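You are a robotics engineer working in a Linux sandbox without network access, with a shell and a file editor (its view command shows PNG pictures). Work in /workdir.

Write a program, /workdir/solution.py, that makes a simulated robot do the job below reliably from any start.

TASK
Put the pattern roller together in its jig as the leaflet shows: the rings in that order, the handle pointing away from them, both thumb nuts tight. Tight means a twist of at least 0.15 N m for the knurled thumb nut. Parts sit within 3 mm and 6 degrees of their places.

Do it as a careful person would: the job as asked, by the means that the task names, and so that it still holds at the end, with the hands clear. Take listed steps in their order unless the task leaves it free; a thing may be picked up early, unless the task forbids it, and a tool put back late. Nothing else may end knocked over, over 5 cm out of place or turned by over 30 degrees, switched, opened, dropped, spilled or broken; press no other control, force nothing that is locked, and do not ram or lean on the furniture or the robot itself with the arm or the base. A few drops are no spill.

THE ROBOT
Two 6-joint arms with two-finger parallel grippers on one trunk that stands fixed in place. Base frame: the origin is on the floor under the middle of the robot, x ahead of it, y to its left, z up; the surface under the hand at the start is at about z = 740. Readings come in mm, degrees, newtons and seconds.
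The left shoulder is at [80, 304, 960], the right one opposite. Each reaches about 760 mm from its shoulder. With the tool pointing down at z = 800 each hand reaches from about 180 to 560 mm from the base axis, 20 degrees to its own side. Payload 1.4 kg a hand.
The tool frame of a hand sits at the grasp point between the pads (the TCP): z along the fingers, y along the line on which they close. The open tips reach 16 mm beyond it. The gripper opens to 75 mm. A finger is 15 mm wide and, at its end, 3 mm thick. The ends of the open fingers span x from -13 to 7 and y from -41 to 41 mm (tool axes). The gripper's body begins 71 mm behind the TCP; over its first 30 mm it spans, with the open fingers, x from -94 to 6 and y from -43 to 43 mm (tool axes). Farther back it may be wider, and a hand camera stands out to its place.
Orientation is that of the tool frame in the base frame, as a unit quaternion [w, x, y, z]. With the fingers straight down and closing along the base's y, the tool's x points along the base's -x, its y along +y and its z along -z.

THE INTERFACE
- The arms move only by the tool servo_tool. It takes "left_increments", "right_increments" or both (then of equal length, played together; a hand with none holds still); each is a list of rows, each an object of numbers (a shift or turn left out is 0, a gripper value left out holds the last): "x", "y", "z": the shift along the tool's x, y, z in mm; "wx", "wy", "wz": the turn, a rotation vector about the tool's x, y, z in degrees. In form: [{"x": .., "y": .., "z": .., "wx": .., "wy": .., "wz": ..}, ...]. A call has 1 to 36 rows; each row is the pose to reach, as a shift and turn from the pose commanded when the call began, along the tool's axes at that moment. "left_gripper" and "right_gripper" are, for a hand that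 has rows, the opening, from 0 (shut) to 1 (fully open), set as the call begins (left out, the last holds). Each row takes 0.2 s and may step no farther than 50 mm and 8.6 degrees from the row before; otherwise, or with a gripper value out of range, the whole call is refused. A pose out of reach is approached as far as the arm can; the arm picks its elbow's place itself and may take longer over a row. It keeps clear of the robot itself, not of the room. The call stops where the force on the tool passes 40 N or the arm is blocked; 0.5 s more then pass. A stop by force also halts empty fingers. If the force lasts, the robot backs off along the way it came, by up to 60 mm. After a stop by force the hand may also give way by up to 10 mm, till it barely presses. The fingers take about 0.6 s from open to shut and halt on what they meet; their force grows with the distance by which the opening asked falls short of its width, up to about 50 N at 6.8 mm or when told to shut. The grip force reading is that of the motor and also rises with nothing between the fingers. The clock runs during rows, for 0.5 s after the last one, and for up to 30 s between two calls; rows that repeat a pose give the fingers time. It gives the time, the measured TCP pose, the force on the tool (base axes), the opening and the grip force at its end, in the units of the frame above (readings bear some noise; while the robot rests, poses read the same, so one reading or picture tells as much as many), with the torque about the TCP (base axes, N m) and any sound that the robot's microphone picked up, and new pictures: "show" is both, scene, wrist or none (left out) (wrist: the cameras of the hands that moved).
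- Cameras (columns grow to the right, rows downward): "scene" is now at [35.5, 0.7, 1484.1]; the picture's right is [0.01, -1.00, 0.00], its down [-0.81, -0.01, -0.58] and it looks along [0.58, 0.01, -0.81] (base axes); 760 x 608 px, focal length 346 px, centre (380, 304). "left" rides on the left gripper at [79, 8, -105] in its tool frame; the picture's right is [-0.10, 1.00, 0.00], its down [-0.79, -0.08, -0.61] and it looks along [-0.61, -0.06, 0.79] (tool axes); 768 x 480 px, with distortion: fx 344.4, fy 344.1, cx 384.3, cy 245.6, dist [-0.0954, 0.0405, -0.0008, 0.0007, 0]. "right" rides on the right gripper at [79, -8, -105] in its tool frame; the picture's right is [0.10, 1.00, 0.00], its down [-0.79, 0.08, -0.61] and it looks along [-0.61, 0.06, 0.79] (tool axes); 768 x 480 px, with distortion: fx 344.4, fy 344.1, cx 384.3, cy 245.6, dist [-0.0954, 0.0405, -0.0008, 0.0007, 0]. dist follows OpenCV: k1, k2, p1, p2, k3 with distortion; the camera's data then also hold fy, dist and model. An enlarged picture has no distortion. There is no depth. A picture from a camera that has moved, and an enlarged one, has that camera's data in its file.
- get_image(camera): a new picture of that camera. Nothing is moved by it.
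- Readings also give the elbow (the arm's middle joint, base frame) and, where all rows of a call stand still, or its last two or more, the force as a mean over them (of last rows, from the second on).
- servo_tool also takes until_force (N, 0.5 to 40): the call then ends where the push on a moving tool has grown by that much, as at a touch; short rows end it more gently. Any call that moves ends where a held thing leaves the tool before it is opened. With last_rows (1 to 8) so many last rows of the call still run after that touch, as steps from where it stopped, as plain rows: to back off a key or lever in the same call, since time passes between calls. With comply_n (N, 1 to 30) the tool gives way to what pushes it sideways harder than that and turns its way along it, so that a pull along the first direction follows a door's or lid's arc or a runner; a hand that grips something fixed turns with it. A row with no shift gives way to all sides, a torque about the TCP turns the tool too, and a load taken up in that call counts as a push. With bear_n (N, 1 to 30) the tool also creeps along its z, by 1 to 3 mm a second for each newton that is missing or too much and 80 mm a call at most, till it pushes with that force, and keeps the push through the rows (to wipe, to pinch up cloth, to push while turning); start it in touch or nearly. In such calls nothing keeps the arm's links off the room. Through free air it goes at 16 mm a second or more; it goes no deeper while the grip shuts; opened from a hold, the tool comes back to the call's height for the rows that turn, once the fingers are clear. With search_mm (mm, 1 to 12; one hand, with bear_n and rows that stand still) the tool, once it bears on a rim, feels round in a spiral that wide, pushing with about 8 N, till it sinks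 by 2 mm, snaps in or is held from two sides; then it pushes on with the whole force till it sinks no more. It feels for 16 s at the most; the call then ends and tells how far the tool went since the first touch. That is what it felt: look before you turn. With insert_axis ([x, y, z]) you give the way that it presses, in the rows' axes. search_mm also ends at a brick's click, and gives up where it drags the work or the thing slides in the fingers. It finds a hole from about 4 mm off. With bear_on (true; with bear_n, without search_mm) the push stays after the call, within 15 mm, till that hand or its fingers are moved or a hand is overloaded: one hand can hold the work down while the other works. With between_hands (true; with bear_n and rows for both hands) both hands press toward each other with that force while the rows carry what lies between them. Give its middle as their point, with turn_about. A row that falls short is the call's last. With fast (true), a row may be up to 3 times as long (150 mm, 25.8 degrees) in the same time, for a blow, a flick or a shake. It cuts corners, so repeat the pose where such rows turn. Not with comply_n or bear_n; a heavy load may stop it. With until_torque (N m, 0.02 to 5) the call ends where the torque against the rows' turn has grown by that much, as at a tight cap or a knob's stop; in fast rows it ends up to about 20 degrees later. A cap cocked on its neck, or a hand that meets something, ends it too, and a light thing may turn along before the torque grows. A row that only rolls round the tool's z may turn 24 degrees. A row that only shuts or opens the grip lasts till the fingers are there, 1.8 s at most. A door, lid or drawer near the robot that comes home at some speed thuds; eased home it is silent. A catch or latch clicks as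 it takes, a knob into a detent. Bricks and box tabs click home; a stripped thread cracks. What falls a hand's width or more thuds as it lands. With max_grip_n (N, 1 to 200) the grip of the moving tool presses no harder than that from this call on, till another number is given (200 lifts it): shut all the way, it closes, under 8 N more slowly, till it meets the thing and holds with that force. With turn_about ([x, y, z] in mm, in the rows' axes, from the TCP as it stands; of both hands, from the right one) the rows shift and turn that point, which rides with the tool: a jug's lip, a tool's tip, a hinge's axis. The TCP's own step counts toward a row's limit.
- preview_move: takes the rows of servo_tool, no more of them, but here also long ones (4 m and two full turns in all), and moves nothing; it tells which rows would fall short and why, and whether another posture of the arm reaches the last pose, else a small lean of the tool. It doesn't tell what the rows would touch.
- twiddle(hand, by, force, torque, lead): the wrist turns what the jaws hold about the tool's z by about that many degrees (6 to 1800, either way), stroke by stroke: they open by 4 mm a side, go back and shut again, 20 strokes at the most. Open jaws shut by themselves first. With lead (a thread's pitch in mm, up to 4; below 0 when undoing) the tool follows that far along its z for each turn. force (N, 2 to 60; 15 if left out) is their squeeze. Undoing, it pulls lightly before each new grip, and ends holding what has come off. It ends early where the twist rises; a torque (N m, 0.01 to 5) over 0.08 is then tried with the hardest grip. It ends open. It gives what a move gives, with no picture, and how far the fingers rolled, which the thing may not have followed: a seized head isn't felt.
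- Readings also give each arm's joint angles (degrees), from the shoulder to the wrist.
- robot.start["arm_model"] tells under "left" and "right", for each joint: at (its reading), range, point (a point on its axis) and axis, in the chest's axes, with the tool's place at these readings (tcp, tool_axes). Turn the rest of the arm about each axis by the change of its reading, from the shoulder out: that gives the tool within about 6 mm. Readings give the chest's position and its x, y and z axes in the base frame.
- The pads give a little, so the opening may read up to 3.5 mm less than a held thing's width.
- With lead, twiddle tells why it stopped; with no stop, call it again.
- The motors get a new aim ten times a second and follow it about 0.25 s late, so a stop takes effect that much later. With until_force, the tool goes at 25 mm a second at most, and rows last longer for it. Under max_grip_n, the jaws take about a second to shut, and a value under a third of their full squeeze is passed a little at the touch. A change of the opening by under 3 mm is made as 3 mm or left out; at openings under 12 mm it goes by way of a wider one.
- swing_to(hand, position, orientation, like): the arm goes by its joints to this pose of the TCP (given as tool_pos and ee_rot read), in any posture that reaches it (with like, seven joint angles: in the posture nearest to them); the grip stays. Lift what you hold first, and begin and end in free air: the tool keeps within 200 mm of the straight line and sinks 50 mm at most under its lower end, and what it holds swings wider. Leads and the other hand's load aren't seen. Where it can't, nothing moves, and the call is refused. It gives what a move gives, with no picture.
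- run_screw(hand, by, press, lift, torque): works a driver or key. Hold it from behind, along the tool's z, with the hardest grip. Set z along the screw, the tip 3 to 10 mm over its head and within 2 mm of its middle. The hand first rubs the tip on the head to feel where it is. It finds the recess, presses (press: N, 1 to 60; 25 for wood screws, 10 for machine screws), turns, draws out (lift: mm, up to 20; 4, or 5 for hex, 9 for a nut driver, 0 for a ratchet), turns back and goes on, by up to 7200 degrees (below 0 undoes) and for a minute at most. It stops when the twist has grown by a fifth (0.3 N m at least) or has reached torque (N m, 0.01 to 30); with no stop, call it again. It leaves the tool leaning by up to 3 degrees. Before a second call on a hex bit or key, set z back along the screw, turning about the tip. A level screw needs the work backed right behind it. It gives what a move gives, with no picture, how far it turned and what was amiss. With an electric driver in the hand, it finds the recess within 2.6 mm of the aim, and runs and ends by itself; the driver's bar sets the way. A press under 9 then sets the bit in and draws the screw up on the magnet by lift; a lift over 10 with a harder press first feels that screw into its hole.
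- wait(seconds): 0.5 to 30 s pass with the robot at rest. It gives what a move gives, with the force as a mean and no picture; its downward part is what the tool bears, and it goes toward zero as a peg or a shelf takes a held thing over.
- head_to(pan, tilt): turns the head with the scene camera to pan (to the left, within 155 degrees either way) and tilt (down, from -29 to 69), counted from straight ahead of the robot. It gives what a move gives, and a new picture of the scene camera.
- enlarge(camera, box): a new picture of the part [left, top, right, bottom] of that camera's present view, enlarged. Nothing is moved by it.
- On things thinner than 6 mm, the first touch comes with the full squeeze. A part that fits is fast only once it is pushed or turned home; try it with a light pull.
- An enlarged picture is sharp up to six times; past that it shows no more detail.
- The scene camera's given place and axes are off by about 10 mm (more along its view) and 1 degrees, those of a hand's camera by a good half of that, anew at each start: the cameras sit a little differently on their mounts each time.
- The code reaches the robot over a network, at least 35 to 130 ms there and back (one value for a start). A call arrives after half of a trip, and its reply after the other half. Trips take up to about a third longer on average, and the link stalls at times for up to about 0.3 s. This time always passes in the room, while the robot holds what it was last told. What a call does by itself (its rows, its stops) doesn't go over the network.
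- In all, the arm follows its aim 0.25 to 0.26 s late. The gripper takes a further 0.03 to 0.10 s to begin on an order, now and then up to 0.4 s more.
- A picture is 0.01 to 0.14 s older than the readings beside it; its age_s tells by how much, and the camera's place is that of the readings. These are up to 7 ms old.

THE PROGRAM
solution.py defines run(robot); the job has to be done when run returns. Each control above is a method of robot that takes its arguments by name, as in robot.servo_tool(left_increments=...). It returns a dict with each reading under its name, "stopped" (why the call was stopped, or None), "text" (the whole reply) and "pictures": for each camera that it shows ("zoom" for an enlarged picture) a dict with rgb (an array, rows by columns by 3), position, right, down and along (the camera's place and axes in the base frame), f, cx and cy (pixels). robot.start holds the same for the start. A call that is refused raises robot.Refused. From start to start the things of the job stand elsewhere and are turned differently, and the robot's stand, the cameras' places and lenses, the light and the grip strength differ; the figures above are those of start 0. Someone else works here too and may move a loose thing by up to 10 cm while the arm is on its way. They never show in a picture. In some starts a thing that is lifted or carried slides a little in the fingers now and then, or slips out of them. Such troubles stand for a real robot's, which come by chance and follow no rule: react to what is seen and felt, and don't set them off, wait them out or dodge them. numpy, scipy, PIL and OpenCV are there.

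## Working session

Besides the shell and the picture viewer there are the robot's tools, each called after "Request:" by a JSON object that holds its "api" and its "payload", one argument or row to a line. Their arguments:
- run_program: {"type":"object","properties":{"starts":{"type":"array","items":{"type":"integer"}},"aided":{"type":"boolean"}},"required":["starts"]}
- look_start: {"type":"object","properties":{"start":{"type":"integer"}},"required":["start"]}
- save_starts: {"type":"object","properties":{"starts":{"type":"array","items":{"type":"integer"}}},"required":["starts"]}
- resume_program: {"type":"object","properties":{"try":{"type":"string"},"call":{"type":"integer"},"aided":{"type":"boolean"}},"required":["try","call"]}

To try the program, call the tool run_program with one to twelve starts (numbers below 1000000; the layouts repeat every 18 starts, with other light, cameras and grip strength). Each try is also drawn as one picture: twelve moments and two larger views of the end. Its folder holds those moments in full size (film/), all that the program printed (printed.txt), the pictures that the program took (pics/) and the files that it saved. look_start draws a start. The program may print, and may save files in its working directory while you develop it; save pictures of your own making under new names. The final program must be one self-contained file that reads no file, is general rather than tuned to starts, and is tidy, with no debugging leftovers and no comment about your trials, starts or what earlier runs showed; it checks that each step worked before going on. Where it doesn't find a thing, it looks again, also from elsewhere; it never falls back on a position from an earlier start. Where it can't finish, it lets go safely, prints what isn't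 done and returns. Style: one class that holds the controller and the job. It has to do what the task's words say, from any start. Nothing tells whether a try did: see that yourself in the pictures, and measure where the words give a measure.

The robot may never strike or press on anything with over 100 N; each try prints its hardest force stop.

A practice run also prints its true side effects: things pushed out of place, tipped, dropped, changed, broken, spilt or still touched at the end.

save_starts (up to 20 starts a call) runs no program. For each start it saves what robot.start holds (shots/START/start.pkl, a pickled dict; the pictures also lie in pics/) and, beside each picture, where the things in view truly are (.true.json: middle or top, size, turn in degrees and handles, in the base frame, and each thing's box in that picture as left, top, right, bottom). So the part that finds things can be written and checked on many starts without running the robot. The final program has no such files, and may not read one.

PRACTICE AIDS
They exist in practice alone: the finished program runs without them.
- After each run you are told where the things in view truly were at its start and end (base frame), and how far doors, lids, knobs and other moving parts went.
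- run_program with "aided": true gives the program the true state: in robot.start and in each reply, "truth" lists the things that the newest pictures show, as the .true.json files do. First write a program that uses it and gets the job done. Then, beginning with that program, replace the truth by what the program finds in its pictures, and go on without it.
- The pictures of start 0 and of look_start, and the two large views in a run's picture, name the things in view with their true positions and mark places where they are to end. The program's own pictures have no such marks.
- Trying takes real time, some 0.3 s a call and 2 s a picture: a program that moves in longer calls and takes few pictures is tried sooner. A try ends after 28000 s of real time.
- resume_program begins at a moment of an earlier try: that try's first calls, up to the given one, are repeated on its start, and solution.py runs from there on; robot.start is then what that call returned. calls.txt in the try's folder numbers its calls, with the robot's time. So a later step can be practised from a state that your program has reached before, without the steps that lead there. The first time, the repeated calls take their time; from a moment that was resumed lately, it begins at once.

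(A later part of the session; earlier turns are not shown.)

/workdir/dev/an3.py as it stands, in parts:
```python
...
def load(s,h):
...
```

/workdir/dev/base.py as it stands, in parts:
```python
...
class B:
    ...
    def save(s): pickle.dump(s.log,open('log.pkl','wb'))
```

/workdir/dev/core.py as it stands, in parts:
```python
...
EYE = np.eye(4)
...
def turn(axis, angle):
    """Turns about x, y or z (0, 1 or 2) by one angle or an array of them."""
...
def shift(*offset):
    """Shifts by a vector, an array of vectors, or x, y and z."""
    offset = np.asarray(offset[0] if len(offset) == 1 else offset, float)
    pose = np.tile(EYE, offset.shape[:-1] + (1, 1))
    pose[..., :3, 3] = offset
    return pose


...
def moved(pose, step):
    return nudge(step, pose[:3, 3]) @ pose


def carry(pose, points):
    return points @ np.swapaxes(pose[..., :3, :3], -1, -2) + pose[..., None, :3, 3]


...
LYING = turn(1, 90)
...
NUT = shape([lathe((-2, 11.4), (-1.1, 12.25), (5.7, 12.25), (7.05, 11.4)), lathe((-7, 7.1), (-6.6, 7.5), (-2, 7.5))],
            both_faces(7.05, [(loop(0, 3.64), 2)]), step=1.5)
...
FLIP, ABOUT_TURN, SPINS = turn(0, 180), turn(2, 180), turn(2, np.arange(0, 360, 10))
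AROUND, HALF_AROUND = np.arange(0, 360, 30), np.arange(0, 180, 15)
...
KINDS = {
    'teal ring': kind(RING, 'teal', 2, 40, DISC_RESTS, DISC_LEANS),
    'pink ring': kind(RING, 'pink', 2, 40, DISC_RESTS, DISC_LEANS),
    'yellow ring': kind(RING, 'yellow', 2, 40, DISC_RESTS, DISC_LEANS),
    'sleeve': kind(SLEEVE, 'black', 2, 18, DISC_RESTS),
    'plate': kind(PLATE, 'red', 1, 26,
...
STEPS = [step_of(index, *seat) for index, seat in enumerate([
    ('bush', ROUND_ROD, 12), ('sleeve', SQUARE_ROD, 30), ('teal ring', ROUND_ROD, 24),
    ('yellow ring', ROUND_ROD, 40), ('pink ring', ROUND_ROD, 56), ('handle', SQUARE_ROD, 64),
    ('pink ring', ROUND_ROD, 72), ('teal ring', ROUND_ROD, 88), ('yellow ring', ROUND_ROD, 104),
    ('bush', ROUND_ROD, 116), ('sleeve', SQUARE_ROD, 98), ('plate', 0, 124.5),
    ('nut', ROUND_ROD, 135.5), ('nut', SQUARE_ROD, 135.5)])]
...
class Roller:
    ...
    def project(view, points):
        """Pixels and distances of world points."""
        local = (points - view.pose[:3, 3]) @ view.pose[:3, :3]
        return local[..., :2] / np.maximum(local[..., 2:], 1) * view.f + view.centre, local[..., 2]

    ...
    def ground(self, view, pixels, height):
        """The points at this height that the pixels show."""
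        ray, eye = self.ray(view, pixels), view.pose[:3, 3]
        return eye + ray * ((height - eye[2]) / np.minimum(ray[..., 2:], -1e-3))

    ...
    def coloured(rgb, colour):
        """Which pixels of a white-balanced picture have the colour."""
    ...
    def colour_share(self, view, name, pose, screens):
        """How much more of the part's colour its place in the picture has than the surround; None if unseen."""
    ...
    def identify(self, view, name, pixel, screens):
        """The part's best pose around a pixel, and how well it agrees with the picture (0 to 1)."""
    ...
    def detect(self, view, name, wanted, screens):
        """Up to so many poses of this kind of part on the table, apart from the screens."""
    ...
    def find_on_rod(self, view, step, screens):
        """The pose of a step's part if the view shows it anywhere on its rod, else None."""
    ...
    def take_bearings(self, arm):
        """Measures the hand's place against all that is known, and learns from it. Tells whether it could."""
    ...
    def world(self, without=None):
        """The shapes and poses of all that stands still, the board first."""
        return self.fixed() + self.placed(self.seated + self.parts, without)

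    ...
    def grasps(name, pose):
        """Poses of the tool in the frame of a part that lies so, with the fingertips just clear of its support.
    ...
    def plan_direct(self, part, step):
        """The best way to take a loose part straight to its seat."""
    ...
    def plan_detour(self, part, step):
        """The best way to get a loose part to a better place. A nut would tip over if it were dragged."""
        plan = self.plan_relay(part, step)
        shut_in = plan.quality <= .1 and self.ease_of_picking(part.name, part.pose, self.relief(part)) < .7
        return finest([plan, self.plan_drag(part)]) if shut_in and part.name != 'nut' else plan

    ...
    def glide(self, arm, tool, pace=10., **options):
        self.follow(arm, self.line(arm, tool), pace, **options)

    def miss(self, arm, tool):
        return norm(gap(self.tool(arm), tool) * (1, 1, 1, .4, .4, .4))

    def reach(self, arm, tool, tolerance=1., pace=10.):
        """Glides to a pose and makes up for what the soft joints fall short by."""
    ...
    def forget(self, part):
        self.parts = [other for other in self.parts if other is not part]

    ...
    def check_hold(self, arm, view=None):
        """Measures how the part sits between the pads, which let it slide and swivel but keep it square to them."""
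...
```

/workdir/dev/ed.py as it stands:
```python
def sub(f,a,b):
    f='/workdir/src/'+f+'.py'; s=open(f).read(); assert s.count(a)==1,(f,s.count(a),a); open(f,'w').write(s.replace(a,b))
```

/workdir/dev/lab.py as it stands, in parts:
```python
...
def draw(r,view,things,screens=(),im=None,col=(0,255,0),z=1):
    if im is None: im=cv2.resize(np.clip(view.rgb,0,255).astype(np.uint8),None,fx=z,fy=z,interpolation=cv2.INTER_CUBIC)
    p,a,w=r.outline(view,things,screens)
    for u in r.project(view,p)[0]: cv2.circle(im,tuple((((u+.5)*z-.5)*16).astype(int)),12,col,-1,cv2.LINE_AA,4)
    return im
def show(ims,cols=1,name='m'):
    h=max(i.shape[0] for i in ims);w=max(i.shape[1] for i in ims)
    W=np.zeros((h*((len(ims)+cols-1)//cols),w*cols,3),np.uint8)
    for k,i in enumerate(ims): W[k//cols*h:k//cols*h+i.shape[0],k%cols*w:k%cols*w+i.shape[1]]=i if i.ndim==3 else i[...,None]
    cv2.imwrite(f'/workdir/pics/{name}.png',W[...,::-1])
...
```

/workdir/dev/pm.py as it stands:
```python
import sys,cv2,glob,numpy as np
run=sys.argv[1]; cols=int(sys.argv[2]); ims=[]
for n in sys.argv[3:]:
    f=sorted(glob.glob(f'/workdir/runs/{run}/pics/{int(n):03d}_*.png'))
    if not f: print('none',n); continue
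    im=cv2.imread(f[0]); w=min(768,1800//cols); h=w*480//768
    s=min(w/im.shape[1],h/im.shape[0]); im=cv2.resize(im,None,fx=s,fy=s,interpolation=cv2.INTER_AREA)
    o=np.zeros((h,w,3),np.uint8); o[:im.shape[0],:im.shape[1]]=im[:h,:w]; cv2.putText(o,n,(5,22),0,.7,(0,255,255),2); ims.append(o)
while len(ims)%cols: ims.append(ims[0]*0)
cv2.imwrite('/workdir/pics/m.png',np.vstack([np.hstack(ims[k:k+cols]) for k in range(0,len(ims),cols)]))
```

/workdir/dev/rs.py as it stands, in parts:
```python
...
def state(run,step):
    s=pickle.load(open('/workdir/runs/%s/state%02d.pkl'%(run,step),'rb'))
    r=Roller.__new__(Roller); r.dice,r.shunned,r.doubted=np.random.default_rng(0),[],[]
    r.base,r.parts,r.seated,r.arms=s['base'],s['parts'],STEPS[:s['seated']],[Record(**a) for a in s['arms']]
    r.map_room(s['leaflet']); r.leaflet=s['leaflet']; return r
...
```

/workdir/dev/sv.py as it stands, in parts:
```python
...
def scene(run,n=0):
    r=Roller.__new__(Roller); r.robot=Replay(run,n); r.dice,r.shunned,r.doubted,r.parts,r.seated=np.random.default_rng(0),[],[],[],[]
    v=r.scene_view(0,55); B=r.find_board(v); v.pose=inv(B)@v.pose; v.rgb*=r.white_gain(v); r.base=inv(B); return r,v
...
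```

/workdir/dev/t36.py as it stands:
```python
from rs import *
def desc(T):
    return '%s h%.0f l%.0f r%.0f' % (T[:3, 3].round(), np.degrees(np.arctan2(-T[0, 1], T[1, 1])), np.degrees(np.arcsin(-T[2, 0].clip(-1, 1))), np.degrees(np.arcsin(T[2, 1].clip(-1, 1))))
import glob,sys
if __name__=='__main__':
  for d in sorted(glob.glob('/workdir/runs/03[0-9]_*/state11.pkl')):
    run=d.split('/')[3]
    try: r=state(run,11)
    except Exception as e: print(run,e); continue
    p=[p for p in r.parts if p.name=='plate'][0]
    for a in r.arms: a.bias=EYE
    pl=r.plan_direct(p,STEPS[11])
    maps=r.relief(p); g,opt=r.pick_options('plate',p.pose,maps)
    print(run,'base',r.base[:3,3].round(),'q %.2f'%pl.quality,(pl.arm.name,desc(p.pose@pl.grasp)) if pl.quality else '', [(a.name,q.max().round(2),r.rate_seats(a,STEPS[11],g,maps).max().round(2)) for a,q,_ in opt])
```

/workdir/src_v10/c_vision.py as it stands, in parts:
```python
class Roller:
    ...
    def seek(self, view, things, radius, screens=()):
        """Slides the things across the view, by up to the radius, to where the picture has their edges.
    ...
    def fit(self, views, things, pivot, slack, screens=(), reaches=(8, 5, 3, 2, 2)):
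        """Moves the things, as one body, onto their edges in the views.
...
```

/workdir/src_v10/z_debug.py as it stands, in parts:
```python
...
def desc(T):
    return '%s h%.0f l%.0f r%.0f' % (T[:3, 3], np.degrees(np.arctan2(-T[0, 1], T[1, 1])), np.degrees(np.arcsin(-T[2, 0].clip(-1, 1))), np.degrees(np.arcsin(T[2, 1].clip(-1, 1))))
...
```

View /workdir/runs/048_start81/film.png

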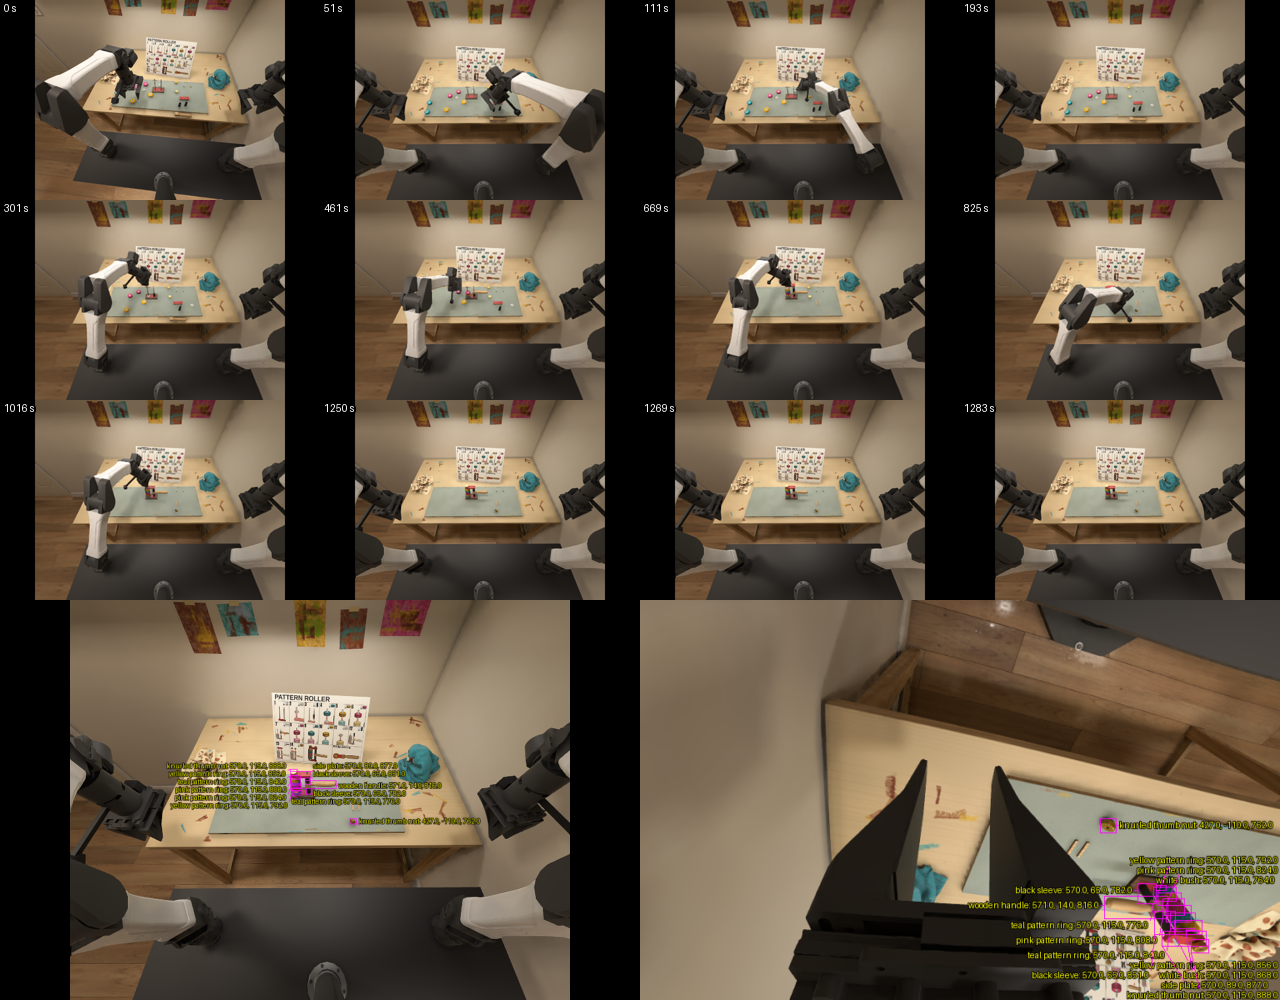

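```bash
cd /workdir && python - <<'P'
import glob,json
fs=sorted(glob.glob('runs/048_start81/pics/*.json'),key=lambda f:int(f.split('/')[-1].split('_')[0]))
for f in fs:
    n=int(f.split('/')[-1].split('_')[0])
    if 700<n<830:
        j=json.load(open(f)); print(n,[round(x) for x in j['position']],[round(x,2) for x in j['along']],round(j['f']),end=' | ')
P
echo; sed -n 665,745p runs/048_start81/calls.txt | awk '{printf "%s:%s:%s ", $1,$2,substr($4,1,3)}'; cat src/e_parts.py | sed -n '1,/def find_on_rod/p'
```

```text
701 [566, 226, 923] [-0.04, -1.0, -0.08] 717 | 703 [566, 223, 924] [-0.04, -1.0, -0.08] 696 | 705 [566, 224, 919] [-0.04, -1.0, -0.08] 1634 | 707 [566, 223, 925] [-0.04, -1.0, -0.08] 680 | 709 [566, 226, 918] [-0.04, -1.0, -0.08] 1634 | 711 [567, 226, 912] [-0.04, -1.0, -0.08] 1634 | 713 [568, 225, 904] [-0.04, -1.0, -0.08] 1634 | 715 [567, 225, 907] [-0.04, -1.0, -0.08] 326 | 717 [568, 227, 902] [-0.04, -1.0, -0.08] 1634 | 720 [562, 269, 941] [-0.04, -1.0, -0.07] 1504 | 727 [519, -236, 827] [0.21, 0.97, -0.1] 326 | 728 [519, -236, 827] [0.21, 0.97, -0.1] 1670 | 730 [526, -211, 795] [0.21, 0.97, -0.09] 1628 | 736 [527, -199, 794] [0.21, 0.97, -0.1] 1566 | 742 [477, -134, 811] [0.35, -0.93, -0.13] 326 | 752 [342, -111, 813] [0.84, 0.53, -0.1] 326 | 763 [288, 126, 819] [0.98, 0.18, -0.13] 326 | 773 [322, -94, 815] [0.77, -0.63, -0.14] 326 | 783 [338, -19, 815] [0.72, -0.68, -0.15] 326 | 790 [310, 7, 825] [0.72, -0.68, -0.16] 1685 | 793 [35, 0, 1483] [0.57, 0.0, -0.82] 318 | 794 [35, 0, 1483] [0.57, 0.0, -0.82] 1274 | 795 [35, 0, 1483] [0.57, 0.0, -0.82] 1274 | 796 [35, 0, 1483] [0.57, 0.0, -0.82] 1274 | 797 [35, 0, 1483] [0.57, 0.0, -0.82] 1274 | 798 [35, 0, 1483] [0.57, 0.0, -0.82] 1274 | 799 [35, 0, 1483] [0.57, 0.0, -0.82] 1274 | 804 [522, -170, 829] [0.78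, 0.62, -0.09] 326 | 805 [522, -170, 829] [0.78, 0.62, -0.09] 1637 | 810 [544, -152, 800] [0.78, 0.62, -0.1] 1561 | 815 [552, -144, 795] [0.78, 0.62, -0.1] 1510 | 819 [394, -67, 814] [0.11, 0.99, -0.09] 326 | 823 [396, -109, 826] [0.11, 0.99, -0.08] 1674 | 
665:681.8:ser 666:681.8:enl 667:682.9:ser 668:682.9:enl 669:684.3:ser 670:684.4:enl 671:685.4:ser 672:687.4:ser 673:687.5:enl 674:689.8:ser 675:690.1:pre 676:694.5:ser 677:694.7:pre 678:699.1:ser 679:699.2:pre 680:699.3:enl 681:700.2:enl 682:701.9:ser 683:702.0:enl 684:703.6:ser 685:704.6:ser 686:706.0:ser 687:707.2:ser 688:707.3:enl 689:707.7:pre 690:712.1:ser 691:716.5:ser 692:716.6:pre 693:717.6:ser 694:717.7:enl 695:719.6:ser 696:720.8:ser 697:722.0:ser 698:723.2:ser 699:724.4:ser 700:725.3:pre 701:730.8:ser 702:730.9:pre 703:731.9:ser 704:732.0:enl 705:734.6:ser 706:736.3:ser 707:737.5:ser 708:738.7:ser 709:740.0:ser 710:740.8:pre 711:743.6:ser 712:743.7:pre 713:744.9:ser 714:745.0:enl 715:746.9:ser 716:748.1:ser 717:749.3:ser 718:750.3:ser 719:751.5:ser 720:752.4:pre 721:755.8:ser 722:755.9:pre 723:756.9:ser 724:756.9:enl 725:759.6:ser 726:760.6:ser 727:761.6:ser 728:762.8:ser 729:764.0:ser 730:765.0:pre 731:766.8:ser 732:766.9:pre 733:767.8:ser 734:767.9:enl 735:770.5:ser 736:771.5:ser 737:772.5:ser 738:773.5:ser 739:774.5:ser 740:776.5:ser 741:776.6:enl 742:776.9:pre 743:780.9:ser 744:782.0:hea 745:782.1:enl     # ---------------------------------------------------------------- finding the parts

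    @staticmethod
    def coloured(rgb, colour):
        """Which pixels of a white-balanced picture have the colour."""
        red, green, blue = np.moveaxis(np.log(rgb + 8), -1, 0)
        warm, cold, light = red - green, blue - green, np.log((rgb.max(-1) + 8) / 136)
        glare = (abs(warm) < .06) & (light > .15)
        return {
            'teal': lambda: warm < -.45,
            'pink': lambda: (warm > .5) & (cold > .27 * warm + .04),
            'red': lambda: (warm > .5) & (cold > -.3) & (cold < .27 * warm + .04),
            'yellow': lambda: (abs(warm - .25) < .32) & (cold < -.6),
            'brass': lambda: (abs(warm - .25) < .32) & ((cold < -.45) | (light > .62) & (cold < -.12) | glare),
            'white': lambda: (abs(warm - .04) < .16) & (cold > -.09) & (light > .17),
            'black': lambda: (abs(warm) < .3) & (abs(cold) < .3) & (light < -.8),
            'wood': lambda: (warm > .17) & (warm < .5) & (cold < -.2) & (cold > -.6),
        }[colour]()

    def stencil(self, view, things, grow=0):
        """The pixels that the things cover."""
        mask = np.zeros(view.rgb.shape[:2], np.uint8)
        for form, pose in things:
            for points in form.solids:
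                pixels, distance = self.project(view, carry(pose, points))
                if distance.min() > 10:
                    hull = cv2.convexHull(pixels.round().astype(np.int32))
                    cv2.fillConvexPoly(mask, hull, 1)
                    if grow:
                        cv2.polylines(mask, [hull], True, 1, 2 * grow)
        return mask > 0

    def colour_share(self, view, name, pose, screens):
        """How much more of the part's colour its place in the picture has than the surround; None if unseen."""
        known = KINDS[name]
        pixels, distance = self.project(view, carry(pose, known.form.corners))
        rim = int(6 * view.f / max(distance.min(), 60)) + 1
        low, high = (bound.clip(0, view.rgb.shape[1::-1]).astype(int)
                     for bound in (pixels.min(0) - rim, pixels.max(0) + rim))
        if distance.min() < 20 or (high <= low).any():
            return None
        crop = Record(rgb=view.rgb[low[1]:high[1], low[0]:high[0]], pose=view.pose, f=view.f, centre=view.centre - low)
        eye, covered = view.pose[:3, 3], self.stencil(crop, [(known.form, pose)])
        skin = carry(pose, known.form.skin[::3])
        nearer = [thing for thing in screens if self.hidden(eye, skin, [thing], -.5).any()]
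        inside = covered & ~self.stencil(crop, nearer)
        if inside.sum() < .4 * cv2.contourArea(cv2.convexHull(pixels.astype(np.float32))):
            return None
        match = self.coloured(crop.rgb, known.colour)
        surround = match[~covered & ~self.stencil(crop, screens)]
        return match[inside].mean() - (surround.mean() if surround.size and name != 'handle' else 0)

    @staticmethod
    def clearance(form, pose):
        """How far a part is from what it could lie on; below zero if sunk in."""
        skin = carry(pose, form.skin)
        return min(depth(support, skin).min() for support in (BENCH, BOARD, FITTINGS))

    def hole_on_top(self, view, pose):
        """Whether the top of the handle's head is dark in its middle."""
        across = np.cross(UP, pose[:3, 0])
        spots = np.array([[pose[:3, 3] + 12 * UP + size * (i * pose[:3, 0] + j * across)
                           for i in (-1, 1) for j in (-1, 1)] for size in (1.5, 7.5)])
        middle, rim = np.median(self.sample(view.rgb, self.project(view, spots)[0]).sum(-1), axis=1)
        return middle < .72 * rim

    def settle(self, view, name, pose, way, play):
        """Lays a measured part onto the first support along a way, within the play; level if nearly so."""
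        if name == 'handle' and self.hole_on_top(view, pose) != (abs(pose[2, 2]) > .7):
            pose = pose @ turn(0, 90)
        axis = abs(pose[2, :3]).argmax()
        lean = np.cross(pose[:3, axis] * np.sign(pose[2, axis]), UP)
        if KINDS[name].round and axis != 2:
            lean = unit(np.cross(UP, pose[:3, 2])) * pose[2, 2]
        if norm(lean) < (.14 if KINDS[name].width < 25 else .07):
            pose = moved(pose, np.r_[0, 0, 0, np.degrees(lean)])
        steps = np.linspace(-play, play, 61)
        room = np.array([self.clearance(KINDS[name].form, shift(way * step) @ pose) for step in steps])
        for k in np.flatnonzero((room[:-1] > 0) & (room[1:] <= 0))[:1]:
            pose = shift(way * (steps[k] + (steps[1] - steps[0]) * room[k] / (room[k] - room[k + 1]))) @ pose
        return pose

    def identify(self, view, name, pixel, screens):
        """The part's best pose around a pixel, and how well it agrees with the picture (0 to 1)."""
        known = KINDS[name]
        middle = (known.form.corners.min(0) + known.form.corners.max(0)) / 2
        radius = max(14, .4 * np.ptp(known.form.corners[:, 0]))

        def guess(attitude):
            height = -carry(attitude, known.form.corners)[:, 2].min()
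            place = self.ground(view, pixel, height)
            if (abs(place[:2]) > (150, 380)).any():
                place = self.ground(view, pixel, height + TABLE)
            pose = shift(place) @ attitude @ shift(-middle)
            score, slide = self.seek(view, [(known.form, pose)], radius, screens)
            return score, slide @ pose

        best = (0., None)
        for attitudes in (known.rests, known.leans):
            for score, pose in sorted(map(guess, attitudes), key=lambda found: -found[0])[:3]:
                if score < .3:
                    break
                pose = self.fit([view], [(known.form, pose)], pose[:3, 3], (8, 8, 8, 5, 5, 8), screens,
                                reaches=(4, 3, 2, 2))[0] @ pose
                score = self.seek(view, [(known.form, pose)], 0, screens)[0]
                score *= min(1, (self.colour_share(view, name, pose, screens) or 0) / .35)
                if score > best[0] + .015:
                    best = score, pose
            if best[0] > .85:
                break
        if best[1] is None:
            return best
        return best[0], self.settle(view, name, best[1], unit(best[1][:3, 3] - view.pose[:3, 3]), 30)

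    @staticmethod
    def bars(plan):
        """For each 2 mm cell of a mask, how well it suits a bar of the handle's size with nothing beside it."""
        x, y = np.mgrid[-70:71:2, -70:71:2]
        scores = []
        for angle in np.radians(HALF_AROUND):
            along, across = abs(x * np.cos(angle) + y * np.sin(angle)), abs(y * np.cos(angle) - x * np.sin(angle))
            bar, flanks = (along < 60) & (across < 10), (along < 60) & (abs(across - 22) < 6)
            kernel = bar / bar.sum() - flanks / flanks.sum()
            scores.append(cv2.filter2D(plan, -1, kernel, borderType=cv2.BORDER_CONSTANT))
        return np.max(scores, 0)

    def detect(self, view, name, wanted, screens):
        """Up to so many poses of this kind of part on the table, apart from the screens."""
        known = KINDS[name]
        x, y = np.mgrid[-215:235:2, -590:591:2]
        pixels, distance = self.project(view, np.dstack([x, y, np.full(x.shape, 8.)]))
        shown = (distance > 0) & (pixels > 0).all(-1) & (pixels < view.rgb.shape[1::-1]).all(-1)
        free = self.sample(self.stencil(view, screens, 2).astype(np.float32), pixels) < .5
        plan = (self.coloured(self.sample(view.rgb, pixels), known.colour) & shown & free).astype(np.float32)
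        if name == 'handle':
            plan = self.bars(plan)
        else:
            plan = cv2.GaussianBlur(plan, (0, 0), known.width / 6) - 1.5 * cv2.blur(plan, (41, 41))
        found = []
        for _ in range(wanted + 10):
            spot = np.unravel_index(plan.argmax(), plan.shape)
            if plan[spot] < .1 or sum(score > CERTAIN for score, _ in found) == wanted:
                break
            score, pose = self.identify(view, name, pixels[spot], screens)
            plan[np.hypot(x - x[spot], y - y[spot]) < known.width * .6 + 10] = 0
            if score:
                score -= .1 * sum(norm(pose[:3, 3] - place) < 8 for place in self.doubted)
            if score > LIKELY and all(norm(pose[:3, 3] - other[:3, 3]) > 12 for _, other in found):
                found.append((score, pose))
        return sorted(found, key=lambda item: -item[0])[:wanted]

    def refine(self, view, name, guesses, screens, slack=(4, 4, 4, 8, 8, 8), squash=EYE):
        """The part's pose in a close view, found from the best of the guesses, and the share of its outline seen."""
        form = KINDS[name].form
        tries = [(*self.seek(view, [(form, pose @ squash)], 9, screens), pose) for pose in guesses]
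        _, slide, pose = max(tries, key=lambda found: found[0])
        fits = [(*self.fit([view], [(form, start @ squash)], start[:3, 3], slack, screens, reaches), start)
                for start, reaches in ((slide @ pose, (14, 10, 6, 4, 3, 2)), (pose, (5, 4, 3, 2)))]
        motion, share, _, pose = fits[int(fits[1][1] > fits[0][1] + .03)]
        spin = gap(EYE, inv(pose) @ motion @ pose)[5] * KINDS[name].round
        return motion @ pose @ turn(2, -spin), share

    def find_on_rod(self, view, step, screens):
```

```bash
cd /workdir && python dev/pm.py 048_start81 3 728 736 742 752 763 773 783 790 805
```

```text
(no output)
```

View /workdir/pics/m.png

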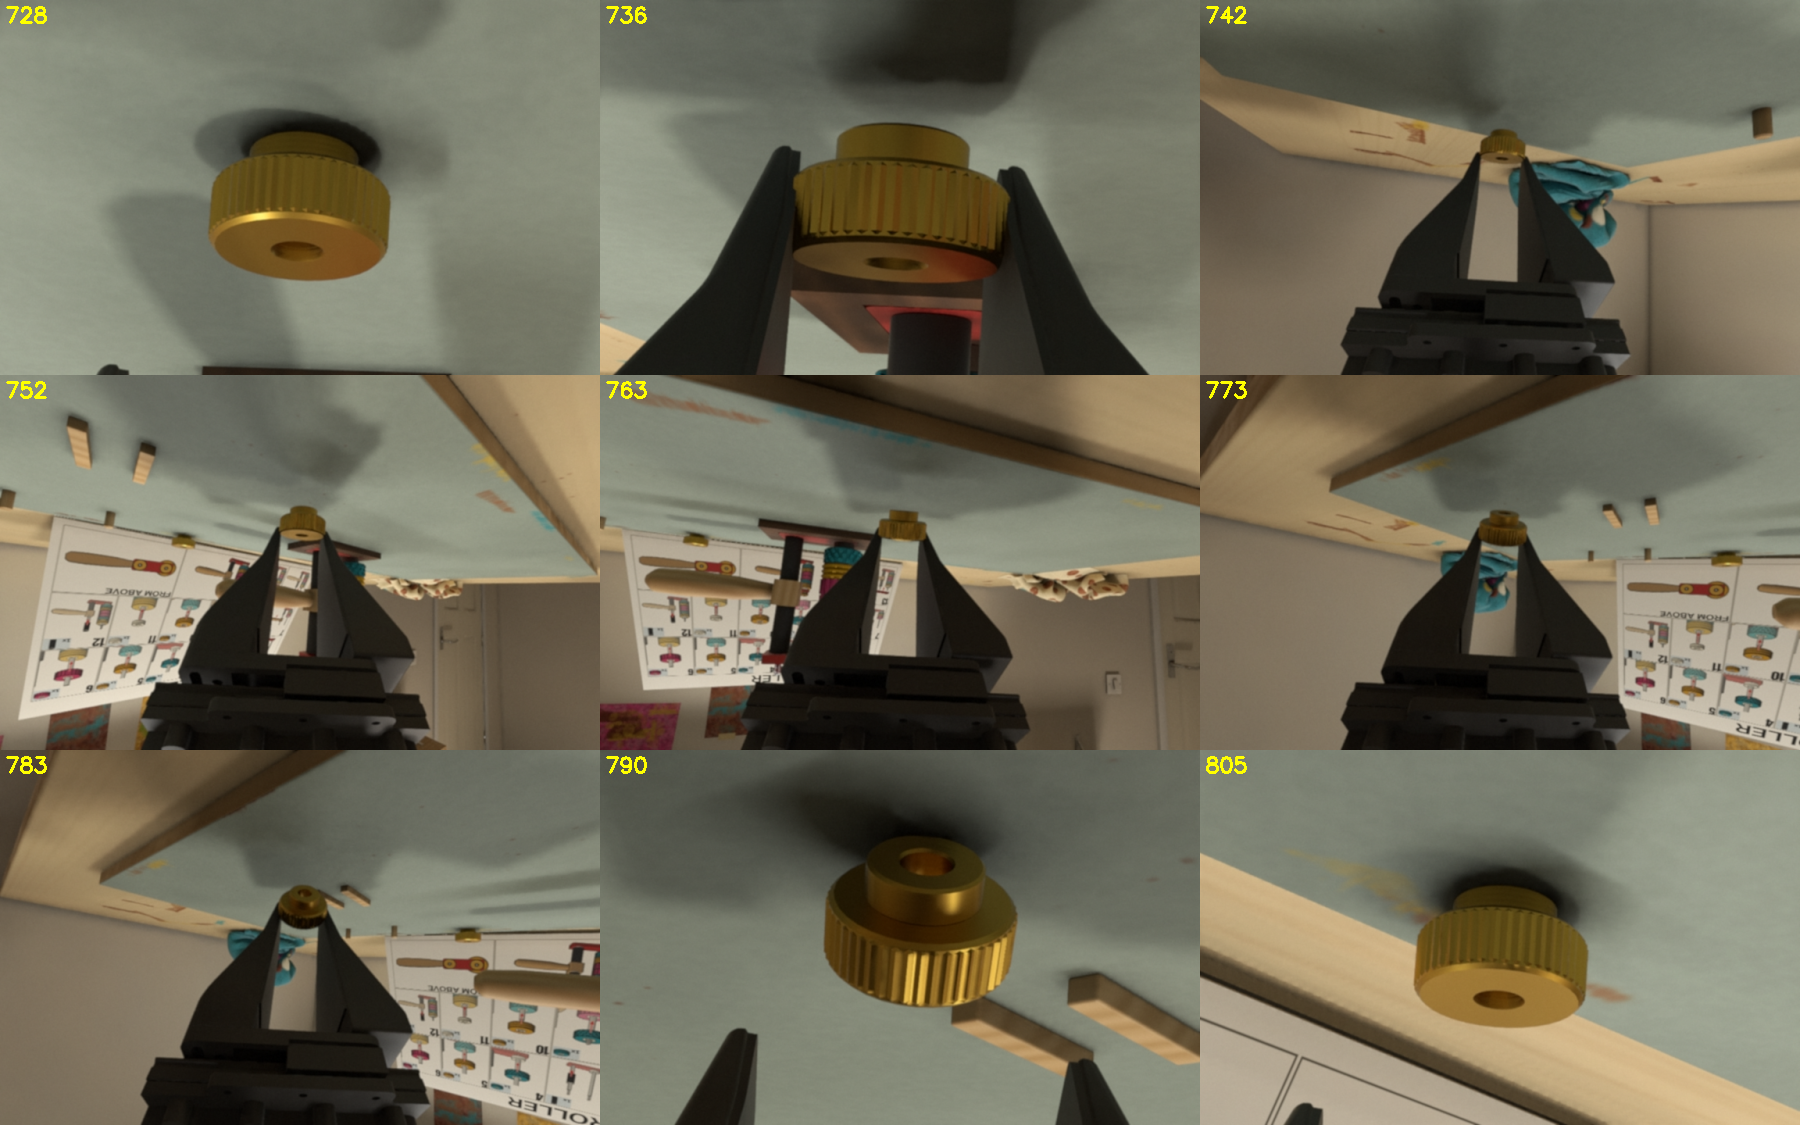

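```bash
cd /workdir/dev && ls ../runs/*_start{9,27,45,63}/state1*.pkl; cat > t63.py <<'P'
from sv import *
for n in 2,3,4,8:
    r,v=scene('048_start81',n)
    r.seated=[Record(name=s.name,pose=s.pose) for s in STEPS[:13 if n>2 else 12]]
    f=r.detect(v,'nut',2 if n==2 else 1,r.world()[1:])
    for s,p in f: print(n,round(s,2),p[:3,3],p[:3,2],np.degrees(np.arccos(p[2,2])))
    if n==3: np.save('nut81.npy',f[0][1])
P
python t63.py
```

```text
../runs/035_start45/state10.pkl
../runs/035_start45/state11.pkl
../runs/036_start45/state11.pkl
../runs/036_start45/state12.pkl
../runs/036_start45/state13.pkl
2 0.86 [ 127.88 -131.25    7.05] [-0.  0.  1.] 6.557959812547711e-06ls: cannot access '../runs/*_start9/state1*.pkl': No such file or directory
ls: cannot access '../runs/*_start27/state1*.pkl': No such file or directory
ls: cannot access '../runs/*_start63/state1*.pkl': No such file or directory
Traceback (most recent call last):
  File "/workdir/dev/t63.py", line 7, in <module>
    if n==3: np.save('nut81.npy',f[0][1])
                                 ~^^^
IndexError: list index out of range
```

```bash
cd /workdir/dev && cat > t63.py <<'P'
from sv import *
ims=[]
for n in 2,3,4,8:
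    r,v=scene('048_start81',n)
    k=13 if n>2 else 12
    r.seated=[Record(name=s.name,pose=s.pose) for s in STEPS[:k]]
    print(n,'rod',r.find_on_rod(v,STEPS[k],r.world()[1:]))
    idf=r.identify
    def spy(view,name,pixel,screens):
        s,p=idf(view,name,pixel,screens); print('   id',r.ground(view,pixel,8).round(),round(s,2),None if p is None else (p[:3,3],p[:3,2])); return s,p
    r.identify=spy
    f=r.detect(v,'nut',2 if n==2 else 1,r.world()[1:])
    for s,p in f: print(n,round(s,2),p[:3,3],p[:3,2],np.degrees(np.arccos(p[2,2])))
    u=r.project(v,np.array([-108.,-180,10]))[0].astype(int)
    c=v.rgb[u[1]-50:u[1]+50,u[0]-50:u[0]+50]
    ims+=[cv2.resize(c.clip(0,255).astype(np.uint8),None,fx=4,fy=4,interpolation=cv2.INTER_CUBIC),cv2.resize(np.uint8(r.coloured(c,'brass')*255),None,fx=4,fy=4)]
show(ims[:4],4)
P
python t63.py
```

```text
2 rod None
   id [ 129. -132.    8.] 0.86 (array([ 127.88, -131.25,    7.05]), array([-0.,  0.,  1.]))
   id [-107. -180.    8.] 0.5 (array([-112.01, -178.68,    8.05]), array([-0.14, -0.08,  0.99]))
   id [ -61. -410.    8.] 0.0 None
   id [173. 468.   8.] 0.4 (array([181.75, 483.38,  -0.26]), array([-0.43, -0.39, -0.81]))
   id [   7. -548.    8.] 0.0 None
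   id [ -13. -564.    8.] 0.0 None
   id [-215. -322.    8.] 0.0 None
   id [-215. -244.    8.] 0.0 None
2 0.86 [ 127.88 -131.25    7.05] [-0.  0.  1.] 6.557959812547711e-06
3 rod None
   id [-107. -180.    8.] 0.47 (array([-113.07, -180.45,    7.05]), array([-0.,  0.,  1.]))
   id [ -61. -410.    8.] 0.0 None
   id [173. 468.   8.] 0.38 (array([181.78, 483.28,  -0.27]), array([-0.43, -0.39, -0.81]))
   id [   9. -546.    8.] 0.0 None
   id [ -11. -564.    8.] 0.0 None
   id [-215. -246.    8.] 0.0 None
4 rod None
   id [-107. -180.    8.] 0.48 (array([-113.05, -180.45,    7.05]), array([-0.,  0.,  1.]))
   id [ -61. -410.    8.] 0.0 None
   id [173. 468.   8.] 0.38 (array([181.73, 483.33,  -0.25]), array([-0.43, -0.39, -0.81]))
   id [   7. -548.    8.] 0.0 None
   id [ -13. -564.    8.] 0.0 None
   id [-215. -246.    8.] 0.0 None
8 rod None
   id [-107. -180.    8.] 0.48 (array([-113.31, -180.85,    7.05]), array([-0.,  0.,  1.]))
   id [ -61. -410.    8.] 0.0 None
   id [171. 468.   8.] 0.39 (array([181.73, 483.31,  -0.27]), array([-0.43, -0.39, -0.81]))
   id [   7. -548.    8.] 0.0 None
   id [ -13. -564.    8.] 0.0 None
   id [-215. -246.    8.] 0.0 None
```

View /workdir/pics/m.png

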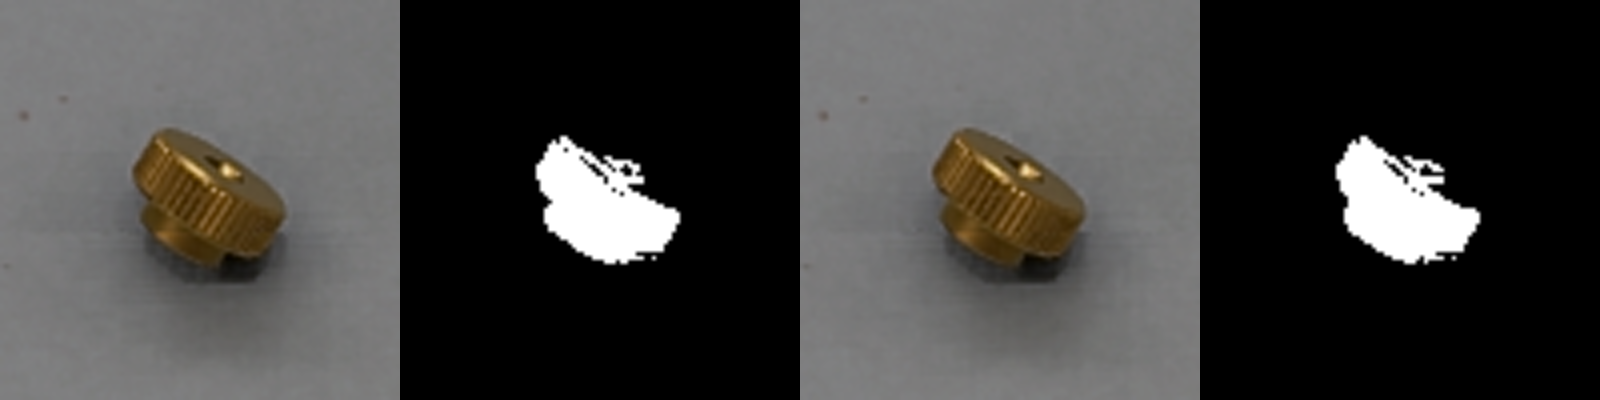

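```bash
cd /workdir && python - <<'P'
import glob,json
fs=sorted(glob.glob('runs/048_start81/pics/*.json'),key=lambda f:int(f.split('/')[-1].split('_')[0]))
for f in fs:
    n=int(f.split('/')[-1].split('_')[0])
    if 1040<n<1123:
        j=json.load(open(f)); print(n,[round(x) for x in j['position']],[round(x,2) for x in j['along']],round(j['f']),end=' | ')
P
echo; sed -n 990,1066p runs/048_start81/calls.txt | awk '{printf "%s:%s:%s ", $1,$2,substr($4,1,3)}'
```

```text
1046 [450, 79, 953] [0.89, 0.31, -0.32] 326 | 1047 [450, 79, 953] [0.89, 0.31, -0.32] 1010 | 1054 [493, -298, 959] [0.06, 0.78, -0.62] 326 | 1055 [493, -298, 959] [0.06, 0.78, -0.62] 326 | 1062 [434, 78, 1071] [0.33, 0.47, -0.81] 326 | 1063 [434, 78, 1071] [0.33, 0.47, -0.81] 326 | 1070 [391, -27, 1062] [0.29, -0.28, -0.92] 326 | 1071 [391, -27, 1062] [0.29, -0.28, -0.92] 326 | 1077 [519, 278, 993] [-0.27, 0.34, -0.9] 326 | 1078 [519, 278, 993] [-0.27, 0.34, -0.9] 326 | 1085 [366, -105, 1076] [0.54, -0.43, -0.72] 326 | 1086 [366, -105, 1076] [0.54, -0.43, -0.72] 326 | 1111 [420, 218, 1005] [0.39, 0.37, -0.84] 326 | 1112 [420, 218, 1005] [0.39, 0.37, -0.84] 326 | 1118 [468, -477, 1004] [0.17, 0.45, -0.88] 326 | 1119 [468, -477, 1004] [0.17, 0.45, -0.88] 326 | 1122 [35, 0, 1483] [0.57, 0.0, -0.82] 318 | 
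990:1152.8:enl 991:1153.0:enl 992:1154.5:ser 993:1154.9:pre 994:1158.9:ser 995:1159.2:pre 996:1164.2:ser 997:1164.2:pre 998:1164.3:enl 999:1165.2:enl 1000:1167.2:pre 1001:1172.2:ser 1002:1172.4:pre 1003:1176.6:ser 1004:1176.7:pre 1005:1177.7:ser 1006:1177.8:enl 1007:1178.1:enl 1008:1179.7:pre 1009:1183.7:ser 1010:1183.9:pre 1011:1187.9:ser 1012:1188.0:pre 1013:1188.1:enl 1014:1188.3:enl 1015:1190.0:pre 1016:1194.0:ser 1017:1194.3:pre 1018:1199.0:ser 1019:1199.1:pre 1020:1199.2:enl 1021:1199.4:enl 1022:1200.6:pre 1023:1205.2:ser 1024:1205.5:pre 1025:1209.7:ser 1026:1209.8:pre 1027:1210.8:ser 1028:1210.8:enl 1029:1211.6:enl 1030:1212.3:pre 1031:1212.4:pre 1032:1212.5:pre 1033:1212.5:pre 1034:1212.6:pre 1035:1212.7:pre 1036:1213.0:pre 1037:1213.0:pre 1038:1213.1:pre 1039:1213.2:pre 1040:1213.3:pre 1041:1213.4:pre 1042:1213.6:pre 1043:1213.7:pre 1044:1213.8:pre 1045:1213.9:pre 1046:1214.0:pre 1047:1214.1:pre 1048:1214.5:pre 1049:1218.7:ser 1050:1218.9:pre 1051:1223.3:ser 1052:1223.4:pre 1053:1224.4:ser 1054:1224.5:enl 1055:1224.7:enl 1056:1225.4:pre 1057:1230.0:ser 1058:1230.2:pre 1059:1235.8:ser 1060:1235.9:pre 1061:1236.0:enl 1062:1236.7:enl 1063:1239.0:pre 1064:1244.2:ser 1065:1245.3:hea 1066:1245.4:enl 
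```

```bash
cd /workdir/dev && python - <<'P'
from ed import sub
sub('b_models', '''                rests=[EYE, FLIP, *SPINS[::2] @ LYING],
                leans=[*turn(2, AROUND) @ turn(1, 30), *turn(2, AROUND) @ turn(1, 150)]),''',
'''                rests=[EYE, FLIP, *SPINS[::2] @ LYING, *SPINS[::2] @ turn(1, 49)],
                leans=[pose @ turn(1, lean) for pose in turn(2, AROUND) for lean in (25, 70, 120, 150)]),''')
sub('a_head', "from types import", "from contextlib import suppress\nfrom types import")
sub('i_look', '''    def viewpoints(self''', '''    def doubt(self, part):
        """Forgets a part, and thinks less of whatever is found at its place from now on."""
        self.forget(part)
        self.doubted.append(part.pose[:3, 3])

    def viewpoints(self''')
sub('i_look', '''            self.forget(part)
            self.doubted.append(part.pose[:3, 3])
            raise''', '''            self.doubt(part)
            raise''')
sub('j_work', '''                self.doubted += [part.pose[:3, 3] for part in parts]
''', '''                for part in parts:
                    self.doubt(part)
''')
sub('j_work', '''        """Lays the held part on the best of the spots, as low as the fingertips allow."""''',
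'''        """Lays the held part, which may slide in the fingers on the way, on the best of the spots."""''')
sub('j_work', '''        self.take_bearings(arm)
        self.reach(arm, tool, 1.5, 5.)
''', '''        self.take_bearings(arm)
        with suppress(RuntimeError):
            self.check_hold(arm)
        sunk = -carry(tool @ arm.held.pose, KINDS[arm.held.name].form.corners)[:, 2].min()
        tool = shift(0, 0, max(0., sunk + .5)) @ tool
        self.glide(arm, tool, 5.)
        if self.miss(arm, tool) > 1.5:
            self.glide(arm, tool, 5.)
''')
P
cat > t64.py <<'P'
from sv import *
for n in 2,3,8:
    r,v=scene('048_start81',n)
    r.seated=[Record(name=s.name,pose=s.pose) for s in STEPS[:13 if n>2 else 12]]
    idf=r.identify
    def spy(view,name,pixel,screens):
        s,p=idf(view,name,pixel,screens)
        if s: print('   id',r.ground(view,pixel,8).round(),round(s,2),p[:3,3],p[:3,2],np.degrees(np.arccos(p[2,2])).round())
        return s,p
    r.identify=spy; t=time.time()
    f=r.detect(v,'nut',3,r.world()[1:]); print(n,len(f),time.time()-t)
pose=f[0][1]
for run,k in ('036_start45',13),('045_start69',13),('047_start5',12):
    s=state(run,k); s.seated=[Record(name=x.name,pose=x.pose) for x in STEPS[:13]]
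    for a in s.arms: a.bias=EYE; a.errors=np.r_[a.errors,0,0,0][:27]
    for yaw in range(0,360,60):
        p=Record(name='nut',pose=moved(pose,np.r_[0,0,0,0,0,yaw*1.])); s.parts=[p]; t=time.time()
        d=s.plan_direct(p,STEPS[13]); e=s.plan_detour(p,STEPS[13])
        print(run,yaw,len(s.grasps('nut',p.pose)),'direct %.2f'%d.quality,'detour %.2f'%e.quality,(e.arm.name,desc(p.pose@e.grasp),e.spot[:3,2]) if e.quality else '','%.0fs'%(time.time()-t))
P
python t64.py
```

```text
   id [ 129. -132.    8.] 0.86 [ 127.88 -131.25    7.05] [-0.  0.  1.] 0.0
   id [-107. -180.    8.] 0.54 [-108.41 -179.69   10.09] [ 0.57 -0.51  0.64] 50.0
   id [173. 468.   8.] 0.4 [181.75 483.38  -0.26] [-0.43 -0.39 -0.81] 144.0
   id [   7. -548.    8.] 0.12 [  23.49 -554.76   -2.03] [ 0.4  -0.61  0.69] 47.0
   id [ -13. -564.    8.] 0.03 [   9.2  -568.15   -2.04] [ 0.53 -0.43  0.73] 43.0
   id [-215. -322.    8.] 0.08 [-213.96 -309.92    1.2 ] [-0.8  -0.05 -0.6 ] 127.0
   id [-215. -244.    8.] 0.03 [-213.4  -243.34    1.49] [-0.92 -0.02 -0.39] 113.0
2 1 2.1694579124450684
   id [-107. -180.    8.] 0.53 [-108.43 -179.71   10.11] [ 0.58 -0.51  0.64] 50.0
   id [173. 468.   8.] 0.38 [181.78 483.28  -0.27] [-0.43 -0.39 -0.81] 144.0
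   id [   9. -546.    8.] 0.12 [  23.3  -554.91   -2.03] [ 0.4  -0.61  0.69] 47.0
   id [ -11. -564.    8.] 0.05 [  15.12 -562.39   -2.04] [ 0.42 -0.52  0.75] 42.0
   id [-215. -246.    8.] 0.05 [-213.36 -244.81    1.49] [-0.92 -0.01 -0.39] 113.0
3 0 1.8488621711730957
   id [-107. -180.    8.] 0.54 [-108.43 -179.72   10.11] [ 0.58 -0.51  0.64] 50.0
   id [171. 468.   8.] 0.39 [181.73 483.31  -0.27] [-0.43 -0.39 -0.81] 144.0
   id [   7. -548.    8.] 0.12 [  23.44 -554.76   -2.03] [ 0.41 -0.6   0.69] 47.0
   id [ -13. -564.    8.] 0.04 [   9.1  -568.21   -2.04] [ 0.53 -0.43  0.73] 43.0
   id [-215. -246.    8.] 0.03 [-213.39 -244.79    1.49] [-0.92 -0.01 -0.39] 113.0
8 0 1.8011748790740967Traceback (most recent call last):
  File "/workdir/dev/t64.py", line 12, in <module>
    pose=f[0][1]
         ~^^^
IndexError: list index out of range
```

```bash
cd /workdir/dev && sed -n '1,/def seek/p' ../src/c_vision.py; cat > t65.py <<'P'
from sv import *
r,v=scene('048_start81',3)
r.seated=[Record(name=s.name,pose=s.pose) for s in STEPS[:13]]
u=r.project(v,np.array([-108.,-180,10]))[0]
s,p=r.identify(v,'nut',u,r.world()[1:]); np.save('nut81.npy',p)
print(s,r.seek(v,[(NUT,p)],0)[0],r.colour_share(v,'nut',p,r.world()[1:]),r.fit([v],[(NUT,p)],p[:3,3],(1,1,1,1,1,1),reaches=(2,2))[1])
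u=u.astype(int)-30
c=Record(rgb=v.rgb[u[1]:u[1]+60,u[0]:u[0]+60],pose=v.pose,f=v.f,centre=v.centre-u,cache={})
show([draw(r,c,[(NUT,p)],z=10)])
P
python t65.py
```

```text
class Roller:
    # ---------------------------------------------------------------- fitting shapes to pictures

    @staticmethod
    def project(view, points):
        """Pixels and distances of world points."""
        local = (points - view.pose[:3, 3]) @ view.pose[:3, :3]
        return local[..., :2] / np.maximum(local[..., 2:], 1) * view.f + view.centre, local[..., 2]

    @staticmethod
    def ray(view, pixels):
        flat = (np.asarray(pixels) - view.centre) / view.f
        return np.concatenate([flat, np.ones_like(flat[..., :1])], -1) @ view.pose[:3, :3].T

    def ground(self, view, pixels, height):
        """The points at this height that the pixels show."""
        ray, eye = self.ray(view, pixels), view.pose[:3, 3]
        return eye + ray * ((height - eye[2]) / np.minimum(ray[..., 2:], -1e-3))

    @staticmethod
    def sample(image, pixels):
        grid = pixels.reshape(-1, pixels.shape[-2], 2).astype(np.float32)
        values = cv2.remap(image, grid, None, cv2.INTER_LINEAR, borderMode=cv2.BORDER_REPLICATE)
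        return values.reshape(pixels.shape[:-1] + image.shape[2:])

    @staticmethod
    def hidden(eye, points, things, margin):
        """Which points lie behind the things, grown by the margin, as seen from the eye."""
        covered = np.zeros(len(points), bool)
        for form, pose in things:
            back = inv(pose)
            origin = carry(back, eye[None])[0]
            rays = carry(back, points) - origin
            length = norm(rays, axis=1)
            for planes, ball in zip(form.planes, form.balls):
                middle = ball[:3] - origin
                near = np.flatnonzero(middle @ middle - (rays @ middle / length) ** 2 < (ball[3] + 2) ** 2)
                slope = rays[near] @ planes[:, :3].T
                cross = (margin - planes[:, :3] @ origin - planes[:, 3]) / np.where(abs(slope) < 1e-9, 1e-9, slope)
                enter = np.where(slope < 0, cross, 0).max(1)
                leave = np.where(slope < 0, 1, cross).min(1)
                covered[near[enter < np.minimum(leave, 1)]] = True
        return covered

    def outline(self, view, things, screens=()):
        """The edges of the things (pairs of shape and pose) that the view shows: points, directions, weights."""
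        eye, found = view.pose[:3, 3], []
        for form, pose in things:
            sight = unit(carry(inv(pose), eye[None]) - form.point)
            facing = np.einsum('nkj,nj->nk', form.faces, sight)
            shown = (facing.max(1) > 0) & (form.crease | (facing.min(1) <= 0))
            shown &= ~(form.crease & (facing.min(1) > 0) & (facing.max(1) < .12))
            found.append(np.c_[carry(pose, form.point[shown]), form.along[shown] @ pose[:3, :3].T, form.weight[shown]])
        found = np.vstack(found)
        pixels, distance = self.project(view, found[:, :3])
        found = found[(distance > 20) & (pixels > 4).all(1) & (pixels < np.array(view.rgb.shape[1::-1]) - 5).all(1)]
        found = found[~self.hidden(eye, found[:, :3], things, -.08)]
        found = found[~self.hidden(eye, found[:, :3], screens, .6)]
        return found[:, :3], found[:, 3:6], found[:, 6]

    def across(self, view, points, along):
        """Pixels of edge points, the edges' normals in the picture, and how much they are foreshortened."""
        pixels, distance = self.project(view, points)
        run = self.project(view, points + .1 * along)[0] - pixels
        return pixels, unit(run)[:, ::-1] * [1, -1], norm(run, axis=1) * 10 * distance / view.f

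    @staticmethod
    def grain(view, scale):
        """The direction of the picture's edges as cosine and sine of twice their angle, at a reduced size."""
        if scale not in view.cache:
            small = cv2.resize(view.rgb, None, fx=1 / scale, fy=1 / scale, interpolation=cv2.INTER_AREA)
            small = cv2.GaussianBlur(np.log(small + 15), (0, 0), .7)
            dx, dy = cv2.Sobel(small, -1, 1, 0, scale=1 / 8), cv2.Sobel(small, -1, 0, 1, scale=1 / 8)
            xx, yy, xy = (dx * dx).sum(2), (dy * dy).sum(2), (dx * dy).sum(2)
            field = np.dstack([xx - yy, 2 * xy]) / (xx + yy + .05 ** 2)[..., None]
            view.cache[scale] = cv2.GaussianBlur(field, (0, 0), .6)
        return view.cache[scale]

    def seek(self, view, things, radius, screens=()):
0.5494112372398376 0.5520225763320923 0.7096490894378359 0.926018934461573
```

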